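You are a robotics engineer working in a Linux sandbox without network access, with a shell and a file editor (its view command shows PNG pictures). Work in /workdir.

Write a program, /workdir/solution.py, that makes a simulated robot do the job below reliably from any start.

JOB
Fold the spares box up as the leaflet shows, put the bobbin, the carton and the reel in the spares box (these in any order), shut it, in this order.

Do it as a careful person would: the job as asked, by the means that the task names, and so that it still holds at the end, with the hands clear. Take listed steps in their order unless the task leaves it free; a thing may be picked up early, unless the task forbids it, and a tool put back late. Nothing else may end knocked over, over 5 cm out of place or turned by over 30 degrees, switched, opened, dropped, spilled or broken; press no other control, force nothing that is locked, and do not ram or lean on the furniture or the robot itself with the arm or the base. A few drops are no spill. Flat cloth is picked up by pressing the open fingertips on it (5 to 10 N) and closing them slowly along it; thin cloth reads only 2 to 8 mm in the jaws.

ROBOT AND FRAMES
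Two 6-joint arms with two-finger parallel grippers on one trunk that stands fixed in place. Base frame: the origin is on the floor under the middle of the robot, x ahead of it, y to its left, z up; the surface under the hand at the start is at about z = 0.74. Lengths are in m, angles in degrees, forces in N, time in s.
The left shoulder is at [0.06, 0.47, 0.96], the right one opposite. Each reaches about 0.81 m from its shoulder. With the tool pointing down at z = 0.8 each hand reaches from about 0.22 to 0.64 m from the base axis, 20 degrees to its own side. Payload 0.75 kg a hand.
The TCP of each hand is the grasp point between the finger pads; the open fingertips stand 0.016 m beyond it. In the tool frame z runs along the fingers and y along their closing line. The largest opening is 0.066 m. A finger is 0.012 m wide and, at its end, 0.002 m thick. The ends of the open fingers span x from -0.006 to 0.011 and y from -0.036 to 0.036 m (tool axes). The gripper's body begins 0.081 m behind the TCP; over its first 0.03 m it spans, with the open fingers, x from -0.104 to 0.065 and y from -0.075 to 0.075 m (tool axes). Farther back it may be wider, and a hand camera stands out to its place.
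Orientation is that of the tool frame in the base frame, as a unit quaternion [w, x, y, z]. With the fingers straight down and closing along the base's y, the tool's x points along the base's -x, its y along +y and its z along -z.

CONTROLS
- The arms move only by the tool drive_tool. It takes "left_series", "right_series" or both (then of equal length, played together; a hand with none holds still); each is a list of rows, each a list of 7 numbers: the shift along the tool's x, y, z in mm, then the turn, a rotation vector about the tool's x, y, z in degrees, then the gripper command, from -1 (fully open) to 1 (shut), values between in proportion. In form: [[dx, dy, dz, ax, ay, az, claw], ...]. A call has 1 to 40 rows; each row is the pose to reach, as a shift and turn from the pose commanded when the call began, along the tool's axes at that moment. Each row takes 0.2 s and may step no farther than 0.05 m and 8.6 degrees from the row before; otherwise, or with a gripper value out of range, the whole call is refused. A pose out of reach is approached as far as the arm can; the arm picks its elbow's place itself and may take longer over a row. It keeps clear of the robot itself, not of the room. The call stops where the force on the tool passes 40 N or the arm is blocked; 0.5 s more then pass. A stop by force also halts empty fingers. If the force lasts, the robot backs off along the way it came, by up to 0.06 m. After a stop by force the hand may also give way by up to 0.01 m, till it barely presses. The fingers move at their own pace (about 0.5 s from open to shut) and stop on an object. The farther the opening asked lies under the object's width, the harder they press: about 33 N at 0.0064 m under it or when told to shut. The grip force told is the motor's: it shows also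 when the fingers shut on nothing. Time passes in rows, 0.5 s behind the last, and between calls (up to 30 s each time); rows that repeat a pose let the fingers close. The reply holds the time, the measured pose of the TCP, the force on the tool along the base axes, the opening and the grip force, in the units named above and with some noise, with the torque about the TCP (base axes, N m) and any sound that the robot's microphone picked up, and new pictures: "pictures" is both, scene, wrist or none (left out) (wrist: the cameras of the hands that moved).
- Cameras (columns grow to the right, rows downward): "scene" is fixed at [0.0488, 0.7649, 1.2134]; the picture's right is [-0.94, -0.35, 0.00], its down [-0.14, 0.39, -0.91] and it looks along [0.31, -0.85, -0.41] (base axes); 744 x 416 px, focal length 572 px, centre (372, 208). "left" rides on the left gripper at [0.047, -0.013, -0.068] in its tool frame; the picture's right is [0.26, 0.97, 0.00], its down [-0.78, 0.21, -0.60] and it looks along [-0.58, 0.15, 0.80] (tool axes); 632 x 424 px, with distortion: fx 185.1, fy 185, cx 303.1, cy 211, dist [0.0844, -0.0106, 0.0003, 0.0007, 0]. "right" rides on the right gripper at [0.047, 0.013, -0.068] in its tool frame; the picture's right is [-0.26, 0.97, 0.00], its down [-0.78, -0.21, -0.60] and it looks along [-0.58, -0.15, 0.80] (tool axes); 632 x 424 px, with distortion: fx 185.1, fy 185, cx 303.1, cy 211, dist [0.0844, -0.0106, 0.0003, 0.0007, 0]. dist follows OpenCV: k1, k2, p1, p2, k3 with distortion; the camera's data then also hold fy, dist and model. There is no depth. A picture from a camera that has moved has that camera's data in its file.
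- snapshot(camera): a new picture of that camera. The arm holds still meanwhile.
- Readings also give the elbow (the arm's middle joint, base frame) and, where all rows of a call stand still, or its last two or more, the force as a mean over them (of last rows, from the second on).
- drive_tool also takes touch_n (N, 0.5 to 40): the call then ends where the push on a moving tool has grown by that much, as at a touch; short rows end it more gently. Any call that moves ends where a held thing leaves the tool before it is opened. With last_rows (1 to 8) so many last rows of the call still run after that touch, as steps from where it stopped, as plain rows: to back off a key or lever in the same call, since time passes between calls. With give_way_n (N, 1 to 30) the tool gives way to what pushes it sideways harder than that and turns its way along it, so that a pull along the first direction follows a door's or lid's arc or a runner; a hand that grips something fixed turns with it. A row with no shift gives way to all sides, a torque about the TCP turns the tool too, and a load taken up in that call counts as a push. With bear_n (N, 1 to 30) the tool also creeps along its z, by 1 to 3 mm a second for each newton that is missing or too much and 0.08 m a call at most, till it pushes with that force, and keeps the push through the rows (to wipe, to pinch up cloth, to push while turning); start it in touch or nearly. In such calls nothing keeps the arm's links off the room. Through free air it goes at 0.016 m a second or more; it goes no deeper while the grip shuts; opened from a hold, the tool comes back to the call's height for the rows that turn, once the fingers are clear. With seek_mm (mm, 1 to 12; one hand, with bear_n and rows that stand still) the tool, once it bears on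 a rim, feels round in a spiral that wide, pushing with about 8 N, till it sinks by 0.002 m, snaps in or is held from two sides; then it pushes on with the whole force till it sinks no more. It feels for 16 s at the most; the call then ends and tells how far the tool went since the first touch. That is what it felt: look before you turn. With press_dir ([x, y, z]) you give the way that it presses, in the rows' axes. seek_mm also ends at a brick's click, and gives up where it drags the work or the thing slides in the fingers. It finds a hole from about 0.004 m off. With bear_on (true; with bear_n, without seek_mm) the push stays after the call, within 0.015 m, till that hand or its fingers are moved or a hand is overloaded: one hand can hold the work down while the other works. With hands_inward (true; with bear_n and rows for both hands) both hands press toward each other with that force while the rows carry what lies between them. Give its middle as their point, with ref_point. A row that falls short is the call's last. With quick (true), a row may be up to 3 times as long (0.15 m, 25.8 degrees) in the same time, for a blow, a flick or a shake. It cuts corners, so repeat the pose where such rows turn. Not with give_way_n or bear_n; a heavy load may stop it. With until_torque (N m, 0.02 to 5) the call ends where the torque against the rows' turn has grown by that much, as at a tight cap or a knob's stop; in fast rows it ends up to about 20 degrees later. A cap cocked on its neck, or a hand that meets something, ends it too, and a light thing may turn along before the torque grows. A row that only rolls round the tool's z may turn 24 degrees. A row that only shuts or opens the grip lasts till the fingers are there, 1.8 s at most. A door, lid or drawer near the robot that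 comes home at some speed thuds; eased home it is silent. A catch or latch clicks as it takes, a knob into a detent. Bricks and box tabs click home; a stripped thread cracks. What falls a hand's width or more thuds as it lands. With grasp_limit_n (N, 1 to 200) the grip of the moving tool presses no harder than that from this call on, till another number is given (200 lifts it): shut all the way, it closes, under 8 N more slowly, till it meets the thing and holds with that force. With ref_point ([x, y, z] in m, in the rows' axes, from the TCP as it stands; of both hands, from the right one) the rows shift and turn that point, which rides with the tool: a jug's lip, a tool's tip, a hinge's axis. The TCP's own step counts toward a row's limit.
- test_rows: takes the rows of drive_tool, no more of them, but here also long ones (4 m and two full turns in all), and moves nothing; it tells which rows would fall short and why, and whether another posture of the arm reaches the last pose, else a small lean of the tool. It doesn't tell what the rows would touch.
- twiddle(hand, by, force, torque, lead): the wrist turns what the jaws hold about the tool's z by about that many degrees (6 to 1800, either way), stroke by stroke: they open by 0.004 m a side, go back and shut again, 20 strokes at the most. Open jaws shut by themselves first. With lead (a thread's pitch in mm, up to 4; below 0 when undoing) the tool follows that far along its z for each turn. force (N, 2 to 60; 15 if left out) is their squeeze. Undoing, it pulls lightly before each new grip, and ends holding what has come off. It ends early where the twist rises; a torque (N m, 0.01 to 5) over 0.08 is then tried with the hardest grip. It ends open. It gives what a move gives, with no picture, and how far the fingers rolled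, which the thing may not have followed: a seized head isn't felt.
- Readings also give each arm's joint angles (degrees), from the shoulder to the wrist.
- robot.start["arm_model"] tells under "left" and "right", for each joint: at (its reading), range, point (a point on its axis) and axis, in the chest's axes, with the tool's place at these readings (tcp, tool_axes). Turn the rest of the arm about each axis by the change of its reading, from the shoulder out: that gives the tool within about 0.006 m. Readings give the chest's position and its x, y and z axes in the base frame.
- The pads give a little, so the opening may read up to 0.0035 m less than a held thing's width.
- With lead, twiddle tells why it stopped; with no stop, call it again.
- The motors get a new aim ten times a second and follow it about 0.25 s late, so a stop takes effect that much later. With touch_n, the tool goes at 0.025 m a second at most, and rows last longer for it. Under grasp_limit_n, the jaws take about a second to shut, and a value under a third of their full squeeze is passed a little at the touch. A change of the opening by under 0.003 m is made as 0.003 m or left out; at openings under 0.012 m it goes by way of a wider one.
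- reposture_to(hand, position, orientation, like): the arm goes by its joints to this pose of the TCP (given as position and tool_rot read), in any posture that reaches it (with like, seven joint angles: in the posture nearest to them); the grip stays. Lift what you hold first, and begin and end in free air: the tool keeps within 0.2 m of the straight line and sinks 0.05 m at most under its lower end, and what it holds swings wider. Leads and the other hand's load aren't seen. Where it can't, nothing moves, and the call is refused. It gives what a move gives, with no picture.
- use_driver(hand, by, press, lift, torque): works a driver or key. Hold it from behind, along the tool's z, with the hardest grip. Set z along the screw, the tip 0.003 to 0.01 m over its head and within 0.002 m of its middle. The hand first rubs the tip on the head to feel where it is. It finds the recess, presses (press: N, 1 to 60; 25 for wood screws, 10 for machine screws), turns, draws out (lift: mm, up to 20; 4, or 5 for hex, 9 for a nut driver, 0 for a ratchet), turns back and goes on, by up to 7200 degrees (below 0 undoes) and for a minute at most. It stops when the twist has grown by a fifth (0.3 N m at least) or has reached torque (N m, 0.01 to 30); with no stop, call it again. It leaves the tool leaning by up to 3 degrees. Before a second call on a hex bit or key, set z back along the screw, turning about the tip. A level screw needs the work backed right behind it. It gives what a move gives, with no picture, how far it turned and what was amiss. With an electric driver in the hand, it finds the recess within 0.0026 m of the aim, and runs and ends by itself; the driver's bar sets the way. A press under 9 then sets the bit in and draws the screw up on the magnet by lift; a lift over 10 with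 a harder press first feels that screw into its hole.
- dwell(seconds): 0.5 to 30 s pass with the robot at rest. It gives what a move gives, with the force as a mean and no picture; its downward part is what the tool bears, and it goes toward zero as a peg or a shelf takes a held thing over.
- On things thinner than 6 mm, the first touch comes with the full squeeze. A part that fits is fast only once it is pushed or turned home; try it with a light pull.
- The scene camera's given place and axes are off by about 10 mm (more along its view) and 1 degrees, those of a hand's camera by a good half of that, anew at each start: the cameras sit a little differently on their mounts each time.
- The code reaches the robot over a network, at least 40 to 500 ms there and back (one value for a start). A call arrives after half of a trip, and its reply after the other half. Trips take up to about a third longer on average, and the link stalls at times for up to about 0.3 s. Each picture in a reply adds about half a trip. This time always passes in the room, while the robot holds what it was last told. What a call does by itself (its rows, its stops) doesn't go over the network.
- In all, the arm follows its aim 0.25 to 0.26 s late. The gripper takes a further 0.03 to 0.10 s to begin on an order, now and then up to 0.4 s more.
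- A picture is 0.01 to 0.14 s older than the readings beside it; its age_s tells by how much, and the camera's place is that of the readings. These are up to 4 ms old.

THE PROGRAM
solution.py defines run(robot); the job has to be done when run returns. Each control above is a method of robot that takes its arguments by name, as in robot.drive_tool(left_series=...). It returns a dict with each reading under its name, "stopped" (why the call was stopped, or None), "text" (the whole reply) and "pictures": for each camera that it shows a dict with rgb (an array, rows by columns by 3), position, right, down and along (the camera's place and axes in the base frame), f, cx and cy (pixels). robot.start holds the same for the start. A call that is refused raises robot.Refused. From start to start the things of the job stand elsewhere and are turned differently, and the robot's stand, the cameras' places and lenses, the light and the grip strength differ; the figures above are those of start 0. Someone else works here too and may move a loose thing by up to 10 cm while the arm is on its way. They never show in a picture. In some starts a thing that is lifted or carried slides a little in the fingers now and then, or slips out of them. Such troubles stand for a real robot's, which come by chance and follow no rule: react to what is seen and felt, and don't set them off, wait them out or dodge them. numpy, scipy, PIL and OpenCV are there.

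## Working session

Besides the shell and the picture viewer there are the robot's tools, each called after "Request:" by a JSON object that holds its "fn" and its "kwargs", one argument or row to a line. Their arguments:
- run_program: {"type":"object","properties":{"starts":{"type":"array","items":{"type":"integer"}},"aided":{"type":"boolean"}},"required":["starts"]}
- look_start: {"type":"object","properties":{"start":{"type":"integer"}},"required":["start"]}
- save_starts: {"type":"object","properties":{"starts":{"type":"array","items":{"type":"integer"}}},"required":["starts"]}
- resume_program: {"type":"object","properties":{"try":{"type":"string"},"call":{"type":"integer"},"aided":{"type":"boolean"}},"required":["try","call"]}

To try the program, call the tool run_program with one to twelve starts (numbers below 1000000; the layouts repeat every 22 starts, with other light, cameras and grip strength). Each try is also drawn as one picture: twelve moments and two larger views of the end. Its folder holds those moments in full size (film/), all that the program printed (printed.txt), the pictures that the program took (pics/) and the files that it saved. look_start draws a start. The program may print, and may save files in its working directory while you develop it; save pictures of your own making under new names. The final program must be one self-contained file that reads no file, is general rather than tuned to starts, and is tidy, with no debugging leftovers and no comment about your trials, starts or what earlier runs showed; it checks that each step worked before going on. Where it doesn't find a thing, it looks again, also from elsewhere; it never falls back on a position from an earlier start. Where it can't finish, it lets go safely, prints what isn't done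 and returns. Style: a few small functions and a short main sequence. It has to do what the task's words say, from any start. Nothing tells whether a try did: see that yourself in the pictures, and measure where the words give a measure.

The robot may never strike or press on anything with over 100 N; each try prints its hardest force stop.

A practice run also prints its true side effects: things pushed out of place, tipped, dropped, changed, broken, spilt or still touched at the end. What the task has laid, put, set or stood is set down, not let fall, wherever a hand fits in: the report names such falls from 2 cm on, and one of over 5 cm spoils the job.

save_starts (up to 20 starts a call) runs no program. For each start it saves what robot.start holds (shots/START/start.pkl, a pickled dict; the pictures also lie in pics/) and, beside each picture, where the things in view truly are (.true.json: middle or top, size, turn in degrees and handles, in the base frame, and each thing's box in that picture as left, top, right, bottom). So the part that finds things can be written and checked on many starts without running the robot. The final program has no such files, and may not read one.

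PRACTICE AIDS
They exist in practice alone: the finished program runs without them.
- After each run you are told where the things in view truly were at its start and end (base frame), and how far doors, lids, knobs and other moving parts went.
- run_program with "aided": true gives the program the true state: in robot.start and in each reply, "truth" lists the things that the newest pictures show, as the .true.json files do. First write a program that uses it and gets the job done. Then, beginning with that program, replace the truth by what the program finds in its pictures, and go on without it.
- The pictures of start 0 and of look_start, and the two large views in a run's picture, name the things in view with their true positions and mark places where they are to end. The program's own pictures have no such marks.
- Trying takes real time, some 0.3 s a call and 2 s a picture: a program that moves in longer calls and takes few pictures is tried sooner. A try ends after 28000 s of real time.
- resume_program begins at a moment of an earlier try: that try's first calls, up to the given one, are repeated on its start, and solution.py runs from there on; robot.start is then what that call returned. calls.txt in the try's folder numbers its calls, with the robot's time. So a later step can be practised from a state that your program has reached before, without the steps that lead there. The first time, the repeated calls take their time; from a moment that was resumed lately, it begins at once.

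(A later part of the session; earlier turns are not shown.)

Request:
{"fn": "run_program", "kwargs": {
  "starts": [82,83,84,85,86,87,90,92,95,98],
  "aided": true
}}

```text
start 82: the program ran to its end; ended at 406 s after 121 calls; force stops 0; side effects: none; picture: runs/063_start82/film.png
truly, at the start (base frame, m): spares box middle [0.339, -0.063, 0.741], turned -86.0 degrees; bobbin middle [0.278, 0.088, 0.749], turned 62.0 degrees; spares box inside top [0.34, -0.063, 0.743], turned -86.0 degrees; carton middle [0.462, 0.125, 0.748], turned 110.0 degrees; reel middle [0.524, -0.244, 0.749], turned 94.0 degrees; spares box right side middle [0.345, -0.162, 0.741], turned to -0.0 degrees (shut 90.0, open 0.0); spares box right back ear middle [0.433, -0.156, 0.741], turned to 0.0 degrees (shut 90.0, open 0.0); spares box right front ear middle [0.253, -0.168, 0.741], turned to -0.0 degrees (shut 90.0, open 0.0); spares box back wall middle [0.428, -0.057, 0.741], turned to -0.0 degrees (shut 90.0, open 0.0); spares box right lid wing middle [0.52, -0.14, 0.741], turned to 0.0 degrees (shut 90.0, open 0.0); spares box front wall middle [0.249, -0.069, 0.741], turned to -0.0 degrees (shut 90.0, open 0.0); spares box wall top middle [0.224, -0.07, 0.741], turned to -0.0 degrees (shut 90.0, open 0.0); spares box lid middle [0.512, -0.052, 0.741], turned to -0.0 degrees (shut 90.0, open 0.0); spares box inner wall middle [0.198, -0.072, 0.741], turned to 0.0 degrees (shut 90.0, open 0.0); spares box left side middle [0.332, 0.036, 0.741], turned to -0.0 degrees (shut 90.0, open 0.0); spares box left front ear middle [0.241, 0.03, 0.741], turned to -0.0 degrees (shut 90.0, open 0.0)
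truly, at the end (base frame, m): spares box middle [0.339, -0.063, 0.741], turned -86.0 degrees; bobbin middle [0.194, 0.111, 0.749], turned 68.0 degrees; spares box inside top [0.34, -0.063, 0.743], turned -86.0 degrees; carton middle [0.398, 0.148, 0.748], turned -179.0 degrees; reel middle [0.524, -0.244, 0.749], turned 94.0 degrees; spares box right side middle [0.345, -0.162, 0.741], turned to -0.0 degrees (shut 90.0, open 0.0); spares box left side middle [0.332, 0.036, 0.741], turned to -0.0 degrees (shut 90.0, open 0.0); spares box right back ear middle [0.433, -0.156, 0.741], turned to 0.0 degrees (shut 90.0, open 0.0); spares box left back ear middle [0.421, 0.042, 0.741], turned to 0.0 degrees (shut 90.0, open 0.0); spares box right front ear middle [0.253, -0.168, 0.741], turned to -0.0 degrees (shut 90.0, open 0.0); spares box left front ear middle [0.241, 0.03, 0.741], turned to -0.0 degrees (shut 90.0, open 0.0); spares box back wall middle [0.428, -0.057, 0.741], turned to -0.0 degrees (shut 90.0, open 0.0); spares box front wall middle [0.249, -0.069, 0.741], turned to -0.0 degrees (shut 90.0, open 0.0); spares box right lid wing middle [0.52, -0.14, 0.741], turned to 0.0 degrees (shut 90.0, open 0.0); spares box left lid wing middle [0.508, 0.037, 0.741], turned to 0.0 degrees (shut 90.0, open 0.0); spares box wall top middle [0.224, -0.07, 0.741], turned to -0.0 degrees (shut 90.0, open 0.0)
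truly, parts that move: spares box right side turns from 90 (shut) to 0 (open) degrees: -0 at the start, -0 to -0 on the way, -0 at the end; spares box right back ear turns from 90 (shut) to 0 (open) degrees: 0 at the start, 0 to 0 on the way, 0 at the end; spares box right front ear turns from 90 (shut) to 0 (open) degrees: -0 at the start, -0 to -0 on the way, -0 at the end; spares box back wall turns from 90 (shut) to 0 (open) degrees: -0 at the start, -0 to -0 on the way, -0 at the end; spares box right lid wing turns from 90 (shut) to 0 (open) degrees: 0 at the start, 0 to 0 on the way, 0 at the end; spares box front wall turns from 90 (shut) to 0 (open) degrees: -0 at the start, -0 to -0 on the way, -0 at the end; spares box wall top turns from 90 (shut) to 0 (open) degrees: -0 at the start, -0 to -0 on the way, -0 at the end; spares box lid turns from 90 (shut) to 0 (open) degrees: -0 at the start, -0 to -0 on the way, -0 at the end
Went wrong: fold_side 1: there is no clear way for the bobbin
Went wrong: fold_side 1: there is no clear way for the bobbin
Went wrong: fold_side 1: there is no clear way for the bobbin
Went wrong: fold_side 1: there is no clear way for the bobbin
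Went wrong: fold_side 1: there is no clear way for the bobbin
Went wrong: fold_side 1: there is no clear way for the bobbin
Went wrong: fold_side 1: there is no clear way for the bobbin
Went wrong: fold_side 1: there is no clear way for the bobbin
Not done: folding the box, putting the items in, shutting the box (fold_side 1: there is no clear way for the bobbin)

start 83: the program ran to its end; ended at 706 s after 389 calls; force stops 0; side effects: none; picture: runs/063_start83/film.png
truly, at the start (base frame, m): spares box middle [0.317, -0.06, 0.741], turned -95.0 degrees; bobbin middle [0.404, 0.136, 0.749], turned 82.0 degrees; spares box inside top [0.319, -0.06, 0.743], turned -95.0 degrees; carton middle [0.544, 0.081, 0.748], turned 99.0 degrees; reel middle [0.48, -0.227, 0.749], turned 0.0 degrees; spares box left side middle [0.326, 0.039, 0.741], turned to -0.0 degrees (shut 90.0, open 0.0); spares box left front ear middle [0.235, 0.047, 0.741], turned to -0.0 degrees (shut 90.0, open 0.0); spares box right front ear middle [0.216, -0.15, 0.741], turned to -0.0 degrees (shut 90.0, open 0.0); spares box right side middle [0.308, -0.159, 0.741], turned to -0.0 degrees (shut 90.0, open 0.0); spares box left back ear middle [0.415, 0.03, 0.741], turned to 0.0 degrees (shut 90.0, open 0.0); spares box front wall middle [0.228, -0.051, 0.741], turned to -0.0 degrees (shut 90.0, open 0.0); spares box wall top middle [0.202, -0.049, 0.741], turned to -0.0 degrees (shut 90.0, open 0.0); spares box inner wall middle [0.177, -0.047, 0.741], turned to 0.0 degrees (shut 90.0, open 0.0); spares box right back ear middle [0.396, -0.167, 0.741], turned to 0.0 degrees (shut 90.0, open 0.0); spares box back wall middle [0.406, -0.068, 0.741], turned to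 -0.0 degrees (shut 90.0, open 0.0); spares box left lid wing middle [0.501, 0.012, 0.741], turned to 0.0 degrees (shut 90.0, open 0.0)
truly, at the end (base frame, m): spares box inside top [0.361, -0.04, 0.743], turned -94.0 degrees; spares box left side middle [0.365, 0.036, 0.764], turned to 89.8 degrees (shut 90.0, open 0.0); spares box right side middle [0.354, -0.116, 0.764], turned to 89.8 degrees (shut 90.0, open 0.0); spares box left lid wing middle [0.369, 0.029, 0.767], turned to 99.4 degrees (shut 90.0, open 0.0); spares box right lid wing middle [0.36, -0.109, 0.767], turned to 99.5 degrees (shut 90.0, open 0.0); spares box lid middle [0.366, -0.04, 0.783], turned to 95.6 degrees (shut 90.0, open 0.0); spares box wall top middle [0.296, -0.036, 0.787], turned to 85.0 degrees (shut 90.0, open 0.0); spares box back wall middle [0.427, -0.045, 0.764], turned to 87.5 degrees (shut 90.0, open 0.0); spares box lid flap middle [0.304, -0.036, 0.762], turned to 84.0 degrees (shut 90.0, open 0.0); spares box inner wall middle [0.3, -0.036, 0.765], turned to 94.0 degrees (shut 90.0, open 0.0); spares box front wall middle [0.293, -0.035, 0.764], turned to 89.4 degrees (shut 90.0, open 0.0); box leaflet middle [0.726, -0.082, 0.873], turned -88.0 degrees
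truly, parts that move: spares box left side turns from 90 (shut) to 0 (open) degrees: -0 at the start, -0 to 134.9 on the way, 89.8 at the end; spares box left front ear turns from 90 (shut) to 0 (open) degrees: -0 at the start, -1.3 to 152.6 on the way, 89.6 at the end; spares box right front ear turns from 90 (shut) to 0 (open) degrees: -0 at the start, -3.9 to 155.2 on the way, 89.6 at the end; spares box right side turns from 90 (shut) to 0 (open) degrees: -0 at the start, -0 to 136.3 on the way, 89.8 at the end; spares box left back ear turns from 90 (shut) to 0 (open) degrees: 0 at the start, -1.2 to 153.1 on the way, 89.4 at the end; spares box front wall turns from 90 (shut) to 0 (open) degrees: -0 at the start, -0 to 90.7 on the way, 89.4 at the end; spares box wall top turns from 90 (shut) to 0 (open) degrees: -0 at the start, -0 to 98.3 on the way, 85 at the end; spares box inner wall turns from 90 (shut) to 0 (open) degrees: 0 at the start, 0 to 109.9 on the way, 94 at the end
The box is folded, filled and shut.

start 84: the program ran to its end; ended at 718 s after 337 calls; force stops 0; side effects: none; picture: runs/063_start84/film.png
truly, at the start (base frame, m): spares box middle [0.28, 0.002, 0.741], turned -83.0 degrees; bobbin middle [0.409, 0.195, 0.749], turned 119.0 degrees; spares box inside top [0.282, 0.003, 0.743], turned -83.0 degrees; carton middle [0.332, 0.231, 0.748], turned 24.0 degrees; reel middle [0.361, -0.144, 0.749], turned -103.0 degrees; spares box right back ear middle [0.38, -0.085, 0.741], turned to 0.0 degrees (shut 90.0, open 0.0); spares box right lid wing middle [0.466, -0.065, 0.741], turned to 0.0 degrees (shut 90.0, open 0.0); spares box right side middle [0.292, -0.096, 0.741], turned to -0.0 degrees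 (shut 90.0, open 0.0); spares box back wall middle [0.369, 0.013, 0.741], turned to -0.0 degrees (shut 90.0, open 0.0); spares box lid middle [0.452, 0.023, 0.741], turned to -0.0 degrees (shut 90.0, open 0.0); spares box lid flap middle [0.531, 0.032, 0.741], turned to 0.0 degrees (shut 90.0, open 0.0); spares box right front ear middle [0.201, -0.107, 0.741], turned to -0.0 degrees (shut 90.0, open 0.0); spares box left back ear middle [0.356, 0.111, 0.741], turned to 0.0 degrees (shut 90.0, open 0.0); spares box left lid wing middle [0.444, 0.111, 0.741], turned to 0.0 degrees (shut 90.0, open 0.0); spares box left side middle [0.268, 0.101, 0.741], turned to -0.0 degrees (shut 90.0, open 0.0); spares box front wall middle [0.192, -0.008, 0.741], turned to -0.0 degrees (shut 90.0, open 0.0)
truly, at the end (base frame, m): spares box middle [0.358, 0.026, 0.741], turned -87.0 degrees; spares box inside top [0.36, 0.026, 0.743], turned -87.0 degrees; spares box right side middle [0.362, -0.05, 0.764], turned to 89.9 degrees (shut 90.0, open 0.0); spares box left side middle [0.355, 0.103, 0.764], turned to 89.8 degrees (shut 90.0, open 0.0); spares box right lid wing middle [0.366, -0.043, 0.767], turned to 99.9 degrees (shut 90.0, open 0.0); spares box left lid wing middle [0.36, 0.095, 0.767], turned to 99.4 degrees (shut 90.0, open 0.0); spares box lid middle [0.365, 0.026, 0.783], turned to 95.6 degrees (shut 90.0, open 0.0); spares box wall top middle [0.295, 0.023, 0.787], turned to 87.7 degrees (shut 90.0, open 0.0); spares box back wall middle [0.426, 0.029, 0.764], turned to 87.4 degrees (shut 90.0, open 0.0); spares box lid flap middle [0.303, 0.024, 0.762], turned to 84.0 degrees (shut 90.0, open 0.0); spares box inner wall middle [0.298, 0.023, 0.765], turned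 to 91.4 degrees (shut 90.0, open 0.0); spares box front wall middle [0.291, 0.023, 0.764], turned to 89.4 degrees (shut 90.0, open 0.0); box leaflet middle [0.728, 0.008, 0.873], turned -88.0 degrees
truly, parts that move: spares box right back ear turns from 90 (shut) to 0 (open) degrees: 0 at the start, -6.1 to 154.7 on the way, 89.4 at the end; spares box right lid wing turns from 90 (shut) to 0 (open) degrees: 0 at the start, 0 to 172 on the way, 99.9 at the end; spares box right side turns from 90 (shut) to 0 (open) degrees: -0 at the start, -0 to 137.4 on the way, 89.9 at the end; spares box back wall turns from 90 (shut) to 0 (open) degrees: -0 at the start, -2.5 to 90.6 on the way, 87.4 at the end; spares box lid turns from 90 (shut) to 0 (open) degrees: -0 at the start, -0.4 to 95.8 on the way, 95.6 at the end; spares box lid flap turns from 90 (shut) to 0 (open) degrees: 0 at the start, 0 to 117.5 on the way, 84 at the end; spares box right front ear turns from 90 (shut) to 0 (open) degrees: -0 at the start, -6.1 to 156.5 on the way, 89.6 at the end; spares box left back ear turns from 90 (shut) to 0 (open) degrees: 0 at the start, -2.9 to 151.7 on the way, 89.4 at the end
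The box is folded, filled and shut.

start 85: the program ran to its end; ended at 725 s after 367 calls; force stops 0; side effects: none; picture: runs/063_start85/film.png
truly, at the start (base frame, m): spares box middle [0.382, 0.025, 0.741], turned -69.0 degrees; bobbin middle [0.583, 0.206, 0.749], turned 79.0 degrees; spares box inside top [0.383, 0.025, 0.743], turned -69.0 degrees; carton middle [0.414, 0.219, 0.748], turned 49.0 degrees; reel middle [0.372, -0.188, 0.749], turned -81.0 degrees; spares box right front ear middle [0.331, -0.1, 0.741], turned to -0.0 degrees (shut 90.0, open 0.0); spares box wall top middle [0.274, -0.016, 0.741], turned to -0.0 degrees (shut 90.0, open 0.0); spares box inner wall middle [0.25, -0.025, 0.741], turned to -0.0 degrees (shut 90.0, open 0.0); spares box front wall middle [0.298, -0.007, 0.741], turned to -0.0 degrees (shut 90.0, open 0.0); spares box left back ear middle [0.43, 0.149, 0.741], turned to 0.0 degrees (shut 90.0, open 0.0); spares box left lid wing middle [0.515, 0.17, 0.741], turned to 0.0 degrees (shut 90.0, open 0.0); spares box left side middle [0.347, 0.118, 0.741], turned to -0.0 degrees (shut 90.0, open 0.0); spares box right side middle [0.417, -0.068, 0.741], turned to -0.0 degrees (shut 90.0, open 0.0); spares box left front ear middle [0.261, 0.085, 0.741], turned to -0.0 degrees (shut 90.0, open 0.0); spares box back wall middle [0.465, 0.056, 0.741], turned to -0.0 degrees (shut 90.0, open 0.0); spares box lid middle [0.544, 0.086, 0.741], turned to -0.0 degrees (shut 90.0, open 0.0)
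truly, at the end (base frame, m): spares box inside top [0.366, 0.031, 0.743], turned -86.0 degrees; spares box right side middle [0.37, -0.045, 0.764], turned to 89.8 degrees (shut 90.0, open 0.0); spares box right lid wing middle [0.375, -0.038, 0.767], turned to 99.9 degrees (shut 90.0, open 0.0); spares box left side middle [0.359, 0.107, 0.764], turned to 89.8 degrees (shut 90.0, open 0.0); spares box left lid wing middle [0.364, 0.101, 0.767], turned to 99.3 degrees (shut 90.0, open 0.0); spares box lid middle [0.371, 0.032, 0.784], turned to 95.2 degrees (shut 90.0, open 0.0); spares box wall top middle [0.301, 0.026, 0.787], turned to 87.2 degrees (shut 90.0, open 0.0); spares box back wall middle [0.432, 0.036, 0.764], turned to 87.5 degrees (shut 90.0, open 0.0); spares box lid flap middle [0.309, 0.027, 0.763], turned to 84.4 degrees (shut 90.0, open 0.0); spares box inner wall middle [0.305, 0.027, 0.765], turned to 91.9 degrees (shut 90.0, open 0.0); spares box front wall middle [0.298, 0.026, 0.764], turned to 89.4 degrees (shut 90.0, open 0.0)
truly, parts that move: spares box right front ear turns from 90 (shut) to 0 (open) degrees: -0 at the start, -2.6 to 153.7 on the way, 89.6 at the end; spares box wall top turns from 90 (shut) to 0 (open) degrees: -0 at the start, -0 to 98.2 on the way, 87.2 at the end; spares box inner wall turns from 90 (shut) to 0 (open) degrees: -0 at the start, -0 to 102.3 on the way, 91.9 at the end; spares box front wall turns from 90 (shut) to 0 (open) degrees: -0 at the start, -0 to 90.7 on the way, 89.4 at the end; spares box left back ear turns from 90 (shut) to 0 (open) degrees: 0 at the start, -4.2 to 154.1 on the way, 89.7 at the end; spares box left lid wing turns from 90 (shut) to 0 (open) degrees: 0 at the start, 0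 to 172 on the way, 99.3 at the end; spares box left side turns from 90 (shut) to 0 (open) degrees: -0 at the start, -0 to 136.5 on the way, 89.8 at the end; spares box right side turns from 90 (shut) to 0 (open) degrees: -0 at the start, -0 to 135.7 on the way, 89.8 at the end
The box is folded, filled and shut.

start 86: the program ran to its end; ended at 668 s after 336 calls; force stops 0; side effects: none; picture: runs/063_start86/film.png
truly, at the start (base frame, m): spares box middle [0.359, 0.026, 0.741], turned -101.0 degrees; bobbin middle [0.453, 0.191, 0.749], turned -82.0 degrees; spares box inside top [0.361, 0.025, 0.743], turned -101.0 degrees; carton middle [0.53, 0.169, 0.748], turned 8.0 degrees; reel middle [0.463, -0.172, 0.749], turned -161.0 degrees; spares box left side middle [0.378, 0.123, 0.741], turned to -0.0 degrees (shut 90.0, open 0.0); spares box left front ear middle [0.288, 0.14, 0.741], turned to -0.0 degrees (shut 90.0, open 0.0); spares box right side middle [0.341, -0.072, 0.741], turned to -0.0 degrees (shut 90.0, open 0.0); spares box right back ear middle [0.428, -0.088, 0.741], turned to 0.0 degrees (shut 90.0, open 0.0); spares box right front ear middle [0.251, -0.055, 0.741], turned to -0.0 degrees (shut 90.0, open 0.0); spares box left back ear middle [0.465, 0.107, 0.741], turned to 0.0 degrees (shut 90.0, open 0.0); spares box back wall middle [0.447, 0.009, 0.741], turned to -0.0 degrees (shut 90.0, open 0.0); spares box front wall middle [0.272, 0.042, 0.741], turned to -0.0 degrees (shut 90.0, open 0.0); spares box wall top middle [0.246, 0.047, 0.741], turned to -0.0 degrees (shut 90.0, open 0.0); spares box right lid wing middle [0.516, -0.094, 0.741], turned to 0.0 degrees (shut 90.0, open 0.0); spares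 box inner wall middle [0.221, 0.052, 0.741], turned to 0.0 degrees (shut 90.0, open 0.0)
truly, at the end (base frame, m): spares box inside top [0.367, 0.027, 0.743], turned -88.0 degrees; spares box left side middle [0.363, 0.103, 0.764], turned to 90.0 degrees (shut 90.0, open 0.0); spares box right side middle [0.368, -0.05, 0.764], turned to 89.7 degrees (shut 90.0, open 0.0); spares box left lid wing middle [0.369, 0.096, 0.767], turned to 99.5 degrees (shut 90.0, open 0.0); spares box right lid wing middle [0.372, -0.042, 0.767], turned to 99.9 degrees (shut 90.0, open 0.0); spares box lid middle [0.372, 0.027, 0.783], turned to 95.4 degrees (shut 90.0, open 0.0); spares box wall top middle [0.302, 0.025, 0.787], turned to 87.3 degrees (shut 90.0, open 0.0); spares box back wall middle [0.433, 0.029, 0.764], turned to 87.6 degrees (shut 90.0, open 0.0); spares box lid flap middle [0.31, 0.025, 0.762], turned to 84.3 degrees (shut 90.0, open 0.0); spares box inner wall middle [0.306, 0.025, 0.765], turned to 91.8 degrees (shut 90.0, open 0.0); spares box front wall middle [0.299, 0.025, 0.764], turned to 89.3 degrees (shut 90.0, open 0.0); box leaflet middle [0.784, 0.041, 0.873], turned -90.0 degrees
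truly, parts that move: spares box left side turns from 90 (shut) to 0 (open) degrees: -0 at the start, -0.1 to 136.6 on the way, 90 at the end; spares box left front ear turns from 90 (shut) to 0 (open) degrees: -0 at the start, -4.5 to 152 on the way, 89.6 at the end; spares box right side turns from 90 (shut) to 0 (open) degrees: -0 at the start, -0 to 136.9 on the way, 89.7 at the end; spares box right back ear turns from 90 (shut) to 0 (open) degrees: 0 at the start, -5.1 to 153.6 on the way, 89.4 at the end; spares box right front ear turns from 90 (shut) to 0 (open) degrees: -0 at the start, -5.1 to 153.2 on the way, 89.6 at the end; spares box left back ear turns from 90 (shut) to 0 (open) degrees: 0 at the start, -4.4 to 152.4 on the way, 90.5 at the end; spares box back wall turns from 90 (shut) to 0 (open) degrees: -0 at the start, -1.4 to 90.6 on the way, 87.6 at the end; spares box front wall turns from 90 (shut) to 0 (open) degrees: -0 at the start, -0 to 90.7 on the way, 89.3 at the end
The box is folded, filled and shut.

start 87: the program ran to its end; ended at 679 s after 339 calls; force stops 0; side effects: none; picture: runs/063_start87/film.png
truly, at the start (base frame, m): spares box middle [0.381, 0.055, 0.741], turned -102.0 degrees; bobbin middle [0.604, 0.227, 0.749], turned 31.0 degrees; spares box inside top [0.383, 0.055, 0.743], turned -102.0 degrees; carton middle [0.48, 0.208, 0.748], turned 164.0 degrees; reel middle [0.336, -0.149, 0.749], turned 156.0 degrees; spares box right front ear middle [0.27, -0.022, 0.741], turned to -0.0 degrees (shut 90.0, open 0.0); spares box right side middle [0.36, -0.042, 0.741], turned to -0.0 degrees (shut 90.0, open 0.0); spares box front wall middle [0.294, 0.074, 0.741], turned to -0.0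 degrees (shut 90.0, open 0.0); spares box wall top middle [0.269, 0.079, 0.741], turned to -0.0 degrees (shut 90.0, open 0.0); spares box inner wall middle [0.244, 0.085, 0.741], turned to -0.0 degrees (shut 90.0, open 0.0); spares box right back ear middle [0.447, -0.06, 0.741], turned to 0.0 degrees (shut 90.0, open 0.0); spares box left side middle [0.402, 0.152, 0.741], turned to -0.0 degrees (shut 90.0, open 0.0); spares box left front ear middle [0.312, 0.171, 0.741], turned to -0.0 degrees (shut 90.0, open 0.0); spares box back wall middle [0.468, 0.036, 0.741], turned to -0.0 degrees (shut 90.0, open 0.0); spares box left back ear middle [0.489, 0.133, 0.741], turned to 0.0 degrees (shut 90.0, open 0.0); spares box right lid wing middle [0.534, -0.069, 0.741], turned to 0.0 degrees (shut 90.0, open 0.0)
truly, at the end (base frame, m): spares box inside top [0.359, 0.027, 0.743], turned -89.0 degrees; spares box right side middle [0.36, -0.05, 0.764], turned to 90.3 degrees (shut 90.0, open 0.0); spares box right lid wing middle [0.365, -0.042, 0.767], turned to 99.7 degrees (shut 90.0, open 0.0); spares box left side middle [0.356, 0.103, 0.764], turned to 89.8 degrees (shut 90.0, open 0.0); spares box left lid wing middle [0.361, 0.096, 0.767], turned to 99.4 degrees (shut 90.0, open 0.0); spares box lid middle [0.365, 0.027, 0.783], turned to 95.5 degrees (shut 90.0, open 0.0); spares box wall top middle [0.294, 0.025, 0.787], turned to 84.9 degrees (shut 90.0, open 0.0); spares box back wall middle [0.425, 0.028, 0.764], turned to 87.4 degrees (shut 90.0, open 0.0); spares box lid flap middle [0.303, 0.025, 0.762], turned to 84.1 degrees (shut 90.0, open 0.0); spares box inner wall middle [0.298, 0.025, 0.765], turned to 94.1 degrees (shut 90.0, open 0.0);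 spares box front wall middle [0.291, 0.025, 0.764], turned to 89.4 degrees (shut 90.0, open 0.0)
truly, parts that move: spares box right front ear turns from 90 (shut) to 0 (open) degrees: -0 at the start, -3.7 to 154.6 on the way, 89.6 at the end; spares box right side turns from 90 (shut) to 0 (open) degrees: -0 at the start, -0 to 136.2 on the way, 90.3 at the end; spares box front wall turns from 90 (shut) to 0 (open) degrees: -0 at the start, -0.1 to 90.8 on the way, 89.4 at the end; spares box wall top turns from 90 (shut) to 0 (open) degrees: -0 at the start, -0 to 98.1 on the way, 84.9 at the end; spares box inner wall turns from 90 (shut) to 0 (open) degrees: -0 at the start, -0 to 109 on the way, 94.1 at the end; spares box right back ear turns from 90 (shut) to 0 (open) degrees: 0 at the start, -3.6 to 153.1 on the way, 89.4 at the end; spares box left side turns from 90 (shut) to 0 (open) degrees: -0 at the start, -0 to 137.3 on the way, 89.8 at the end; spares box left front ear turns from 90 (shut) to 0 (open) degrees: -0 at the start, -5.9 to 151.3 on the way, 89.6 at the end
The box is folded, filled and shut.

start 90: the program ran to its end; ended at 644 s after 335 calls; force stops 0; side effects: none; picture: runs/063_start90/film.png
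truly, at the start (base frame, m): spares box middle [0.36, 0.013, 0.741], turned -89.0 degrees; bobbin middle [0.308, 0.202, 0.749], turned 137.0 degrees; spares box inside top [0.362, 0.013, 0.743], turned -89.0 degrees; carton middle [0.403, 0.21, 0.748], turned 58.0 degrees; reel middle [0.351, -0.172, 0.749], turned -29.0 degrees; spares box right side middle [0.362, -0.086, 0.741], turned to -0.0 degrees (shut 90.0, open 0.0); spares box right front ear middle [0.271, -0.089, 0.741], turned to -0.0 degrees (shut 90.0, open 0.0); spares box right back ear middle [0.451, -0.084, 0.741], turned to 0.0 degrees (shut 90.0, open 0.0); spares box front wall middle [0.271, 0.01, 0.741], turned to -0.0 degrees (shut 90.0, open 0.0); spares box wall top middle [0.245, 0.01, 0.741], turned to -0.0 degrees (shut 90.0, open 0.0); spares box back wall middle [0.449, 0.015, 0.741], turned to -0.0 degrees (shut 90.0, open 0.0); spares box inner wall middle [0.219, 0.009, 0.741], turned to 0.0 degrees (shut 90.0, open 0.0); spares box right lid wing middle [0.538, -0.072, 0.741], turned to 0.0 degrees (shut 90.0, open 0.0); spares box left side middle [0.358, 0.112, 0.741], turned to -0.0 degrees (shut 90.0, open 0.0); spares box left front ear middle [0.266, 0.109, 0.741], turned to -0.0 degrees (shut 90.0, open 0.0); spares box lid middle [0.533, 0.017, 0.741], turned to -0.0 degrees (shut 90.0, open 0.0)
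truly, at the end (base frame, m): spares box inside top [0.368, 0.027, 0.743], turned -88.0 degrees; spares box right side middle [0.369, -0.05, 0.764], turned to 89.8 degrees (shut 90.0, open 0.0); spares box right lid wing middle [0.374, -0.042, 0.767], turned to 99.2 degrees (shut 90.0, open 0.0); spares box left side middle [0.363, 0.103, 0.764], turned to 89.8 degrees (shut 90.0, open 0.0); spares box left lid wing middle [0.368, 0.096, 0.767], turned to 99.6 degrees (shut 90.0, open 0.0); spares box lid middle [0.373, 0.027, 0.783], turned to 95.6 degrees (shut 90.0, open 0.0); spares box wall top middle [0.303, 0.024, 0.787], turned to 86.4 degrees (shut 90.0, open 0.0); spares box back wall middle [0.434, 0.029, 0.764], turned to 87.5 degrees (shut 90.0, open 0.0); spares box lid flap middle [0.311, 0.024, 0.762], turned to 84.0 degrees (shut 90.0, open 0.0); spares box inner wall middle [0.307, 0.024, 0.765], turned to 92.6 degrees (shut 90.0, open 0.0); spares box front wall middle [0.299, 0.024, 0.764], turned to 89.4 degrees (shut 90.0, open 0.0); box leaflet middle [0.726, 0.064, 0.873], turned -90.0 degrees
truly, parts that move: spares box right side turns from 90 (shut) to 0 (open) degrees: -0 at the start, -0 to 135 on the way, 89.8 at the end; spares box right front ear turns from 90 (shut) to 0 (open) degrees: -0 at the start, -1.5 to 154.7 on the way, 89.6 at the end; spares box right back ear turns from 90 (shut) to 0 (open) degrees: 0 at the start, -1.5 to 155.4 on the way, 89.5 at the end; spares box front wall turns from 90 (shut) to 0 (open) degrees: -0 at the start, -0 to 90.6 on the way, 89.4 at the end; spares box wall top turns from 90 (shut) to 0 (open) degrees: -0 at the start, -0 to 98.2 on the way, 86.4 at the end; spares box back wall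 turns from 90 (shut) to 0 (open) degrees: -0 at the start, -1.9 to 90.7 on the way, 87.5 at the end; spares box inner wall turns from 90 (shut) to 0 (open) degrees: 0 at the start, 0 to 99.7 on the way, 92.6 at the end; spares box right lid wing turns from 90 (shut) to 0 (open) degrees: 0 at the start, 0 to 172 on the way, 99.2 at the end
The box is folded, filled and shut.

start 92: the program ran to its end; ended at 718 s after 402 calls; force stops 0; side effects: none; picture: runs/063_start92/film.png
truly, at the start (base frame, m): spares box middle [0.265, -0.068, 0.741], turned -94.0 degrees; bobbin middle [0.509, 0.07, 0.749], turned -84.0 degrees; spares box inside top [0.267, -0.068, 0.743], turned -94.0 degrees; carton middle [0.423, 0.13, 0.748], turned 151.0 degrees; reel middle [0.365, -0.248, 0.749], turned -153.0 degrees; spares box left back ear middle [0.36, 0.025, 0.741], turned to 0.0 degrees (shut 90.0, open 0.0); spares box left side middle [0.272, 0.031, 0.741], turned to -0.0 degrees (shut 90.0, open 0.0); spares box right lid wing middle [0.436, -0.168, 0.741], turned to 0.0 degrees (shut 90.0, open 0.0); spares box left lid wing middle [0.447, 0.01, 0.741], turned to 0.0 degrees (shut 90.0, open 0.0); spares box right back ear middle [0.348, -0.172, 0.741], turned to 0.0 degrees (shut 90.0, open 0.0); spares box back wall middle [0.355, -0.074, 0.741], turned to -0.0 degrees (shut 90.0, open 0.0); spares box left front ear middle [0.18, 0.037, 0.741], turned to -0.0 degrees (shut 90.0, open 0.0); spares box lid middle [0.438, -0.079, 0.741], turned to -0.0 degrees (shut 90.0, open 0.0); spares box lid flap middle [0.518, -0.084, 0.741], turned to 0.0 degrees (shut 90.0, open 0.0); box leaflet middle [0.724, -0.143, 0.873], turned -92.0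 degrees; spares box front wall middle [0.176, -0.062, 0.741], turned to -0.0 degrees (shut 90.0, open 0.0)
truly, at the end (base frame, m): spares box inside top [0.365, -0.038, 0.743], turned -93.0 degrees; spares box left side middle [0.368, 0.038, 0.764], turned to 89.8 degrees (shut 90.0, open 0.0); spares box right side middle [0.359, -0.114, 0.764], turned to 89.8 degrees (shut 90.0, open 0.0); spares box left lid wing middle [0.372, 0.031, 0.767], turned to 99.1 degrees (shut 90.0, open 0.0); spares box right lid wing middle [0.365, -0.107, 0.767], turned to 99.4 degrees (shut 90.0, open 0.0); spares box lid middle [0.37, -0.038, 0.783], turned to 95.6 degrees (shut 90.0, open 0.0); spares box wall top middle [0.3, -0.034, 0.787], turned to 86.8 degrees (shut 90.0, open 0.0); spares box back wall middle [0.431, -0.042, 0.764], turned to 87.5 degrees (shut 90.0, open 0.0); spares box lid flap middle [0.308, -0.035, 0.762], turned to 84.0 degrees (shut 90.0, open 0.0); spares box inner wall middle [0.304, -0.035, 0.765], turned to 92.3 degrees (shut 90.0, open 0.0); spares box front wall middle [0.297, -0.034, 0.764], turned to 89.4 degrees (shut 90.0, open 0.0); box leaflet middle [0.724, -0.143, 0.873], turned -92.0 degrees
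truly, parts that move: spares box left back ear turns from 90 (shut) to 0 (open) degrees: 0 at the start, -8.6 to 151.8 on the way, 89.4 at the end; spares box left side turns from 90 (shut) to 0 (open) degrees: -0 at the start, -0.1 to 138.6 on the way, 89.8 at the end; spares box right lid wing turns from 90 (shut) to 0 (open) degrees: 0 at the start, 0 to 172 on the way, 99.4 at the end; spares box left lid wing turns from 90 (shut) to 0 (open) degrees: 0 at the start, 0 to 172 on the way, 99.1 at the end; spares box right back ear turns from 90 (shut) to 0 (open) degrees: 0 at the start, -4.9 to 153.6 on the way, 89.4 at the end; spares box back wall turns from 90 (shut) to 0 (open) degrees: -0 at the start, -1.8 to 90.6 on the way, 87.5 at the end; spares box left front ear turns from 90 (shut) to 0 (open) degrees: -0 at the start, -8.7 to 152.1 on the way, 89.6 at the end; spares box lid turns from 90 (shut) to 0 (open) degrees: -0 at the start, -0.4 to 95.8 on the way, 95.6 at the end
The box is folded, filled and shut.

start 95: the program ran to its end; ended at 691 s after 364 calls; force stops 0; side effects: none; picture: runs/063_start95/film.png
truly, at the start (base frame, m): spares box middle [0.332, 0.046, 0.741], turned -121.0 degrees; bobbin middle [0.398, 0.233, 0.749], turned -34.0 degrees; spares box inside top [0.333, 0.045, 0.743], turned -121.0 degrees; carton middle [0.569, 0.236, 0.748], turned 54.0 degrees; reel middle [0.337, -0.208, 0.749], turned -116.0 degrees; spares box left front ear middle [0.304, 0.178, 0.741], turned to -0.0 degrees (shut 90.0, open 0.0); spares box left side middle [0.383, 0.131, 0.741], turned to -0.0 degrees (shut 90.0, open 0.0); spares box right side middle [0.281, -0.039, 0.741], turned to -0.0 degrees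 (shut 90.0, open 0.0); spares box left back ear middle [0.459, 0.085, 0.741], turned to 0.0 degrees (shut 90.0, open 0.0); spares box right back ear middle [0.357, -0.085, 0.741], turned to 0.0 degrees (shut 90.0, open 0.0); spares box front wall middle [0.255, 0.092, 0.741], turned to -0.0 degrees (shut 90.0, open 0.0); spares box right front ear middle [0.202, 0.008, 0.741], turned to -0.0 degrees (shut 90.0, open 0.0); spares box wall top middle [0.233, 0.105, 0.741], turned to -0.0 degrees (shut 90.0, open 0.0); spares box inner wall middle [0.211, 0.118, 0.741], turned to 0.0 degrees (shut 90.0, open 0.0); spares box back wall middle [0.409, 0.0, 0.741], turned to -0.0 degrees (shut 90.0, open 0.0); spares box right lid wing middle [0.437, -0.121, 0.741], turned to 0.0 degrees (shut 90.0, open 0.0)
truly, at the end (base frame, m): spares box inside top [0.369, 0.025, 0.743], turned -87.0 degrees; spares box right side middle [0.37, -0.051, 0.764], turned to 89.8 degrees (shut 90.0, open 0.0); spares box right lid wing middle [0.375, -0.044, 0.767], turned to 99.8 degrees (shut 90.0, open 0.0); spares box left side middle [0.363, 0.102, 0.764], turned to 89.8 degrees (shut 90.0, open 0.0); spares box left lid wing middle [0.369, 0.094, 0.767], turned to 99.4 degrees (shut 90.0, open 0.0); spares box lid middle [0.374, 0.025, 0.783], turned to 95.5 degrees (shut 90.0, open 0.0); spares box wall top middle [0.303, 0.022, 0.787], turned to 85.6 degrees (shut 90.0, open 0.0); spares box back wall middle [0.434, 0.028, 0.764], turned to 87.5 degrees (shut 90.0, open 0.0); spares box lid flap middle [0.312, 0.023, 0.762], turned to 84.1 degrees (shut 90.0, open 0.0); spares box inner wall middle [0.307, 0.022, 0.765], turned to 93.4 degrees (shut 90.0, open 0.0); spares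 box front wall middle [0.3, 0.022, 0.764], turned to 89.4 degrees (shut 90.0, open 0.0); box leaflet middle [0.724, -0.004, 0.873], turned -90.0 degrees
truly, parts that move: spares box left front ear turns from 90 (shut) to 0 (open) degrees: -0 at the start, -6.8 to 154.8 on the way, 89.6 at the end; spares box left side turns from 90 (shut) to 0 (open) degrees: -0 at the start, -0.1 to 137.7 on the way, 89.8 at the end; spares box right side turns from 90 (shut) to 0 (open) degrees: -0 at the start, -0.1 to 135.8 on the way, 89.8 at the end; spares box left back ear turns from 90 (shut) to 0 (open) degrees: 0 at the start, -6.8 to 153.1 on the way, 89.8 at the end; spares box right back ear turns from 90 (shut) to 0 (open) degrees: 0 at the start, -2.7 to 154 on the way, 89.8 at the end; spares box front wall turns from 90 (shut) to 0 (open) degrees: -0 at the start, -0 to 90.7 on the way, 89.4 at the end; spares box right front ear turns from 90 (shut) to 0 (open) degrees: -0 at the start, -2.8 to 154.3 on the way, 89.6 at the end; spares box wall top turns from 90 (shut) to 0 (open) degrees: -0 at the start, -0 to 98.1 on the way, 85.6 at the end
The box is folded, filled and shut.

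start 98: the program ran to its end; ended at 686 s after 362 calls; force stops 0; side effects: none; picture: runs/063_start98/film.png
truly, at the start (base frame, m): spares box middle [0.263, 0.095, 0.741], turned -66.0 degrees; bobbin middle [0.534, 0.268, 0.749], turned 47.0 degrees; spares box inside top [0.265, 0.096, 0.743], turned -66.0 degrees; carton middle [0.317, 0.305, 0.748], turned -167.0 degrees; reel middle [0.368, -0.123, 0.749], turned -18.0 degrees; spares box left lid wing middle [0.389, 0.247, 0.741], turned to 0.0 degrees (shut 90.0, open 0.0); spares box right side middle [0.303, 0.004, 0.741], turned to -0.0 degrees (shut 90.0, open 0.0); spares box right front ear middle [0.219, -0.032, 0.741], turned to -0.0 degrees (shut 90.0, open 0.0); spares box left back ear middle [0.305, 0.221, 0.741], turned to 0.0 degrees (shut 90.0, open 0.0); spares box right back ear middle [0.384, 0.04, 0.741], turned to 0.0 degrees (shut 90.0, open 0.0); spares box front wall middle [0.182, 0.059, 0.741], turned to -0.0 degrees (shut 90.0, open 0.0); spares box wall top middle [0.158, 0.049, 0.741], turned to -0.0 degrees (shut 90.0, open 0.0); spares box inner wall middle [0.135, 0.038, 0.741], turned to -0.0 degrees (shut 90.0, open 0.0); spares box back wall middle [0.345, 0.131, 0.741], turned to -0.0 degrees (shut 90.0, open 0.0); spares box lid flap middle [0.495, 0.197, 0.741], turned to 0.0 degrees (shut 90.0, open 0.0); spares box lid middle [0.422, 0.165, 0.741], turned to -0.0 degrees (shut 90.0, open 0.0)
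truly, at the end (base frame, m): spares box middle [0.359, 0.03, 0.741], turned -87.0 degrees; spares box inside top [0.361, 0.03, 0.743], turned -87.0 degrees; spares box right side middle [0.363, -0.047, 0.764], turned to 90.1 degrees (shut 90.0, open 0.0); spares box right lid wing middle [0.368, -0.039, 0.767], turned to 99.5 degrees (shut 90.0, open 0.0); spares box left side middle [0.355, 0.106, 0.764], turned to 89.8 degrees (shut 90.0, open 0.0); spares box left lid wing middle [0.36, 0.099, 0.767], turned to 99.5 degrees (shut 90.0, open 0.0); spares box lid middle [0.366, 0.03, 0.783], turned to 95.5 degrees (shut 90.0, open 0.0); spares box wall top middle [0.296, 0.026, 0.787], turned to 88.1 degrees (shut 90.0, open 0.0); spares box back wall middle [0.426, 0.034, 0.764], turned to 87.5 degrees (shut 90.0, open 0.0); spares box lid flap middle [0.304, 0.027, 0.762], turned to 84.1 degrees (shut 90.0, open 0.0); spares box inner wall middle [0.299, 0.026, 0.765], turned to 91.0 degrees (shut 90.0, open 0.0); spares box front wall middle [0.292, 0.026, 0.764], turned to 89.3 degrees (shut 90.0, open 0.0); box leaflet middle [0.727, 0.051, 0.873], turned -87.0 degrees
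truly, parts that move: spares box left lid wing turns from 90 (shut) to 0 (open) degrees: 0 at the start, 0 to 172 on the way, 99.5 at the end; spares box right side turns from 90 (shut) to 0 (open) degrees: -0 at the start, -0.1 to 135.7 on the way, 90.1 at the end; spares box right front ear turns from 90 (shut) to 0 (open) degrees: -0 at the start, -2.6 to 153.9 on the way, 89.6 at the end; spares box left back ear turns from 90 (shut) to 0 (open) degrees: 0 at the start, -7.3 to 151.8 on the way, 89.4 at the end; spares box right back ear turns from 90 (shut) to 0 (open) degrees: 0 at the start, -2.5 to 153.4 on the way, 89.4 at the end; spares box front wall turns from 90 (shut) to 0 (open) degrees: -0 at the start, -0 to 90.7 on the way, 89.3 at the end; spares box wall top turns from 90 (shut) to 0 (open) degrees: -0 at the start, -0 to 98 on the way, 88.1 at the end; spares box inner wall turns from 90 (shut) to 0 (open) degrees: -0 at the start, -0 to 91.2 on the way, 91 at the end
The box is folded, filled and shut.
```

```bash
cd /workdir; head -n 45 runs/063_start82/log.txt | cut -c1-200; cat dev/m9.py; ls dev
```

```text
== survey  (resume at 0) spot 330 0 0
1 t2 fly<look_from l:e[-1 0 -1]F[6 -6 1]w66.1 r:e[0 0 1]F[1 2 3]w66.1 box[9 -63 4] bobbin=(278,88,749,62,0) carton=(462,125,748,110,0) reel=(524,-244,749,94,0) 
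4 t4 fly<look_from l:e[0 0 0]F[2 -1 4]w66.1 r:e[1 0 1]F[2 1 4]w66.1 box[9 -23 4]  
7 t7 fly<look_from l:e[-1 1 -2]F[5 -7 -1]w66.1 r:e[-1 0 0]F[5 5 -1]w66.1 box[9 -23 4]  
10 t12 fly<look_from l:e[1 -1 2]F[-3 2 1]w66.1 r:e[2 1 1]F[-5 -2 2]w66.1 box[9 -23 4]  
13 t14 fly<look_from l:e[1 -1 0]F[1 -1 -4]w66.1 r:e[3 1 4]F[4 5 -1]w66.1 box[9 -23 4]  
16 t18 fly<look_from l:e[1 -1 3]F[-6 4 0]w66.1 r:e[0 0 1]F[-6 -3 -1]w66.1 box[9 -23 4]  
lane -32.0 edge 188.0 gauge [-3.9 -0.   0.1] items {'carton': '467 124', 'bobbin': '283 89', 'reel': '528 -246'}
  plan carton 467 124 tilt0 gy0 way0 -> 400 148 0 13s
== fold_side 1 (resume at 18) spot 343 -63 4
19 t36 fly<approach l:e[1 0 1]F[-7 6 0]w66.1 r:e[1 1 2]F[6 2 -2]w66.1  
20 t38 approach<transfer l:e[1 1 -1]F[1 -1 3]w66.1  
  item carton n1 err[0 -1 0]
22 t39 settle<transfer l:e[0 1 -1]F[1 -1 3]w66.1  
23 t42 transfer<set_aside l:e[0 2 -4]F[-5 6 1]w28.8  
24 t43 transfer<set_aside l:e[-1 2 -7]F[0 0 -4]w28.8 carton=(462,125,777,111,0) 
25 t45 transfer<set_aside l:e[-1 -1 -3]F[7 -6 -4]w28.8 carton=(397,147,781,-180,1) 
26 t46 transfer<set_aside l:e[-1 -2 2]F[1 -1 2]w28.8 carton=(397,146,764,-179,0) 
27 t47 transfer<set_aside l:e[-2 -1 -2]F[1 -2 3]w28.8 carton=(395,147,749,-180,1) 
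28 t48 transfer<set_aside l:e[-3 -1 -3]F[3 0 0]w40.9  
29 t50 transfer<set_aside l:e[0 -3 -1]F[0 0 -4]w40.9  
30 t52 fly<park l:e[-1 0 -2]F[5 -5 -3]w65.5 r:e[0 1 3]F[-5 -3 1]w66.1  
  item carton n2 err[3 -5 31]
  see [233] d[0 0 0] err[-0.2  0.1  0. ] 
  plan bobbin 283 88 tilt36 gy0 way0 -> 496 148 90 6s
33 t59 fly<approach l:e[0 0 -1]F[0 -1 -4]w65.5 r:e[-1 0 0]F[-1 0 -3]w66.1  
34 t61 fly<approach l:e[-1 -1 0]F[6 -4 -4]w65.5 r:e[-1 0 2]F[5 1 -2]w66.1  
35 t62 approach<transfer l:e[-1 -1 1]F[-2 4 2]w65.5 bobbin=(259,94,749,64,0) 
  item bobbin n1 err[25 -6 -2]
37 t64 approach<transfer l:e[-2 0 -1]F[4 -3 -4]w65.5 bobbin=(194,111,749,68,0) 
  plan bobbin 262 94 tilt-12 gy-180 way0 -> 496 148 90 6s
38 t71 fly<approach l:e[0 0 1]F[-1 -1 -4]w65.5  
39 t76 fly<approach l:e[1 -1 1]F[1 0 -3]w65.5 r:e[-2 -1 3]F[2 0 -2]w66.1  
40 t78 approach<transfer l:e[0 0 1]F[1 -1 3]w65.5  
  item bobbin n1 err[-4 2 -83]
42 t80 approach<transfer l:e[1 -1 1]F[0 1 -6]w65.5  
PRINT Went wrong: fold_side 1: there is no clear way for the bobbin
43 t108 fly<park l:e[1 -1 3]F[-4 4 0]w65.5 r:e[1 2 2]F[-6 -3 2]w66.1  
  item carton n2 err[2 -5 46]
  item bobbin not found in 2 views
  see [233] d[0 0 0] err[-0.4  0.1  0. ] 
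  plan carton 400 142 tilt0 gy0 way0 -> 400 148 0 6s
46 t116 fly<approach l:e[1 0 -2]F[-1 0 -3]w65.5 r:e[0 1 0]F[0 0 -4]w66.1  
47 t118 fly<approach l:e[1 -1 2]F[-6 6 0]w65.5 r:e[0 0 2]F[7 3 -2]w66.1  
48 t120 approach<transfer l:e[0 0 0]F[1 0 3]w65.5  
"""packing monte carlo with noise"""
import sys,time; sys.path.insert(0,'/workdir/dev')
from m7 import *
import m7
def go(seed,verbose=False):
    rs=np.random.RandomState(seed); k=seed%22
    T=layout(k); m=Mock(ns,k,(0,0,0)); rig=Rig(m)
    E=185 if k in(4,9,11,13,14,15,16,17) else 240 if k in (2,18,19,20) else 350 if k in(0,5,10,12) else 288
    rig.depth=np.maximum(np.minimum(E-MAP[...,1],MAP[...,0]-215),0); rig.lane=np.clip(bench_edge(rig.depth)-220,-45,25); rig.near=LEFT if rig.lane>0 else RIGHT
    b=T['spares box']; rig.box=Box.lying(b['centre'][0]*1000,b['centre'][1]*1000,b['yaw']+90)
    rig.items={n:(np.r_[np.array(T[n]['centre'][:2])*1000,740],turn([0,0,(T[n]['yaw']+rs.uniform(-90,90))*(n!='reel')])) for n in SIZES}
    notes=[]
    def tr(rig,name,*places):
        side=LEFT if locate(rig,name)[:,1].mean()>rig.lane else RIGHT
        t=time.time(); p=Transfer(rig,name,side,places); rig.items[name]=p.goal[0]*[1,1,0]+[*rs.normal(0,4.5,2),740],turn(Z*rs.normal(0,5)*(name!='reel'))@p.goal[1]
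        if name=='reel': rig.items[name]=rig.items[name][0],np.eye(3)
        if p.goal[0][2]>741:
            notes.append(f"{name[:3]}({ints(rig.box.local(p.goal[0])[:2])} {turn_of(p.goal[1])[2]:.0f}){time.time()-t:.0f}s")
            if name=='bobbin' and rs.rand()<.3: rig.items[name]=rig.items[name][0],turn(Z*rs.uniform(0,180))
        else: notes.append(name[:3]+'>')
    ns['transfer']=tr; ns['bring']=lambda *a:0
    def achieve(f,*a):
        for i in range(4):
            try: return f(rig,*a)
            except Trouble as why: last=why; notes.append('!')
        raise last
    try:
        make_room(rig)
        rig.box=Box.lying(362+rs.normal(0,3),rig.lane+rs.normal(0,4),rs.normal(0,2),{**UP,**LOCKED,'back wall':48+rs.normal(0,2),'lid':19+rs.normal(0,3)})
        for n in [*SIZES]*2: achieve(pack,n)
        if verbose or '!' in notes: print(seed,'ok',*notes,flush=True)
        return True
    except Trouble as why: print(seed,k,why,'lane',rig.lane,*notes,{n[:3]:ints(np.r_[rig.box.local(p[0])[:2],turn_of(p[1])[2]]) for n,p in rig.items.items()},flush=True); return False
if __name__=='__main__':
    t=time.time(); r=[go(s,len(sys.argv)>2) for s in eval(sys.argv[1])]; print(sum(r),'of',len(r),round(time.time()-t),'s')
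a1.py
a10.py
a11.py
a12.py
a13.py
a14.py
a2.py
a3.py
a4.py
a5.py
a6.py
a7.py
a8.py
a9.py
arm2.py
base.py
cam4.pkl
cams.pkl
d.py
e1.py
e10.py
e11.py
e12.py
e13.py
e14.py
e15.py
e16.py
e17.py
e18.py
e2.py
e20.py
e21.py
e22.py
e3.py
e4.py
e5.py
e6.py
e7.py
e8.py
e9.py
f1.py
fing.py
fit0.py
fit1.py
fit2.py
fit3.py
fits.pkl
geo.py
h.py
kin.py
m2.py
m3.py
m4.py
m5.py
m6.py
m7.py
m8.py
m9.py
main0.py
mock.py
ops.py
q5.py
rect.py
t1.py
t10.py
t11.py
t12.py
t13.py
t14.py
t2.py
t3.py
t4.py
t5.py
t6.py
t7.py
t8.py
t9.py
tops.py
v0.py
x1.py
x2.py
x3.py
x4.py
```

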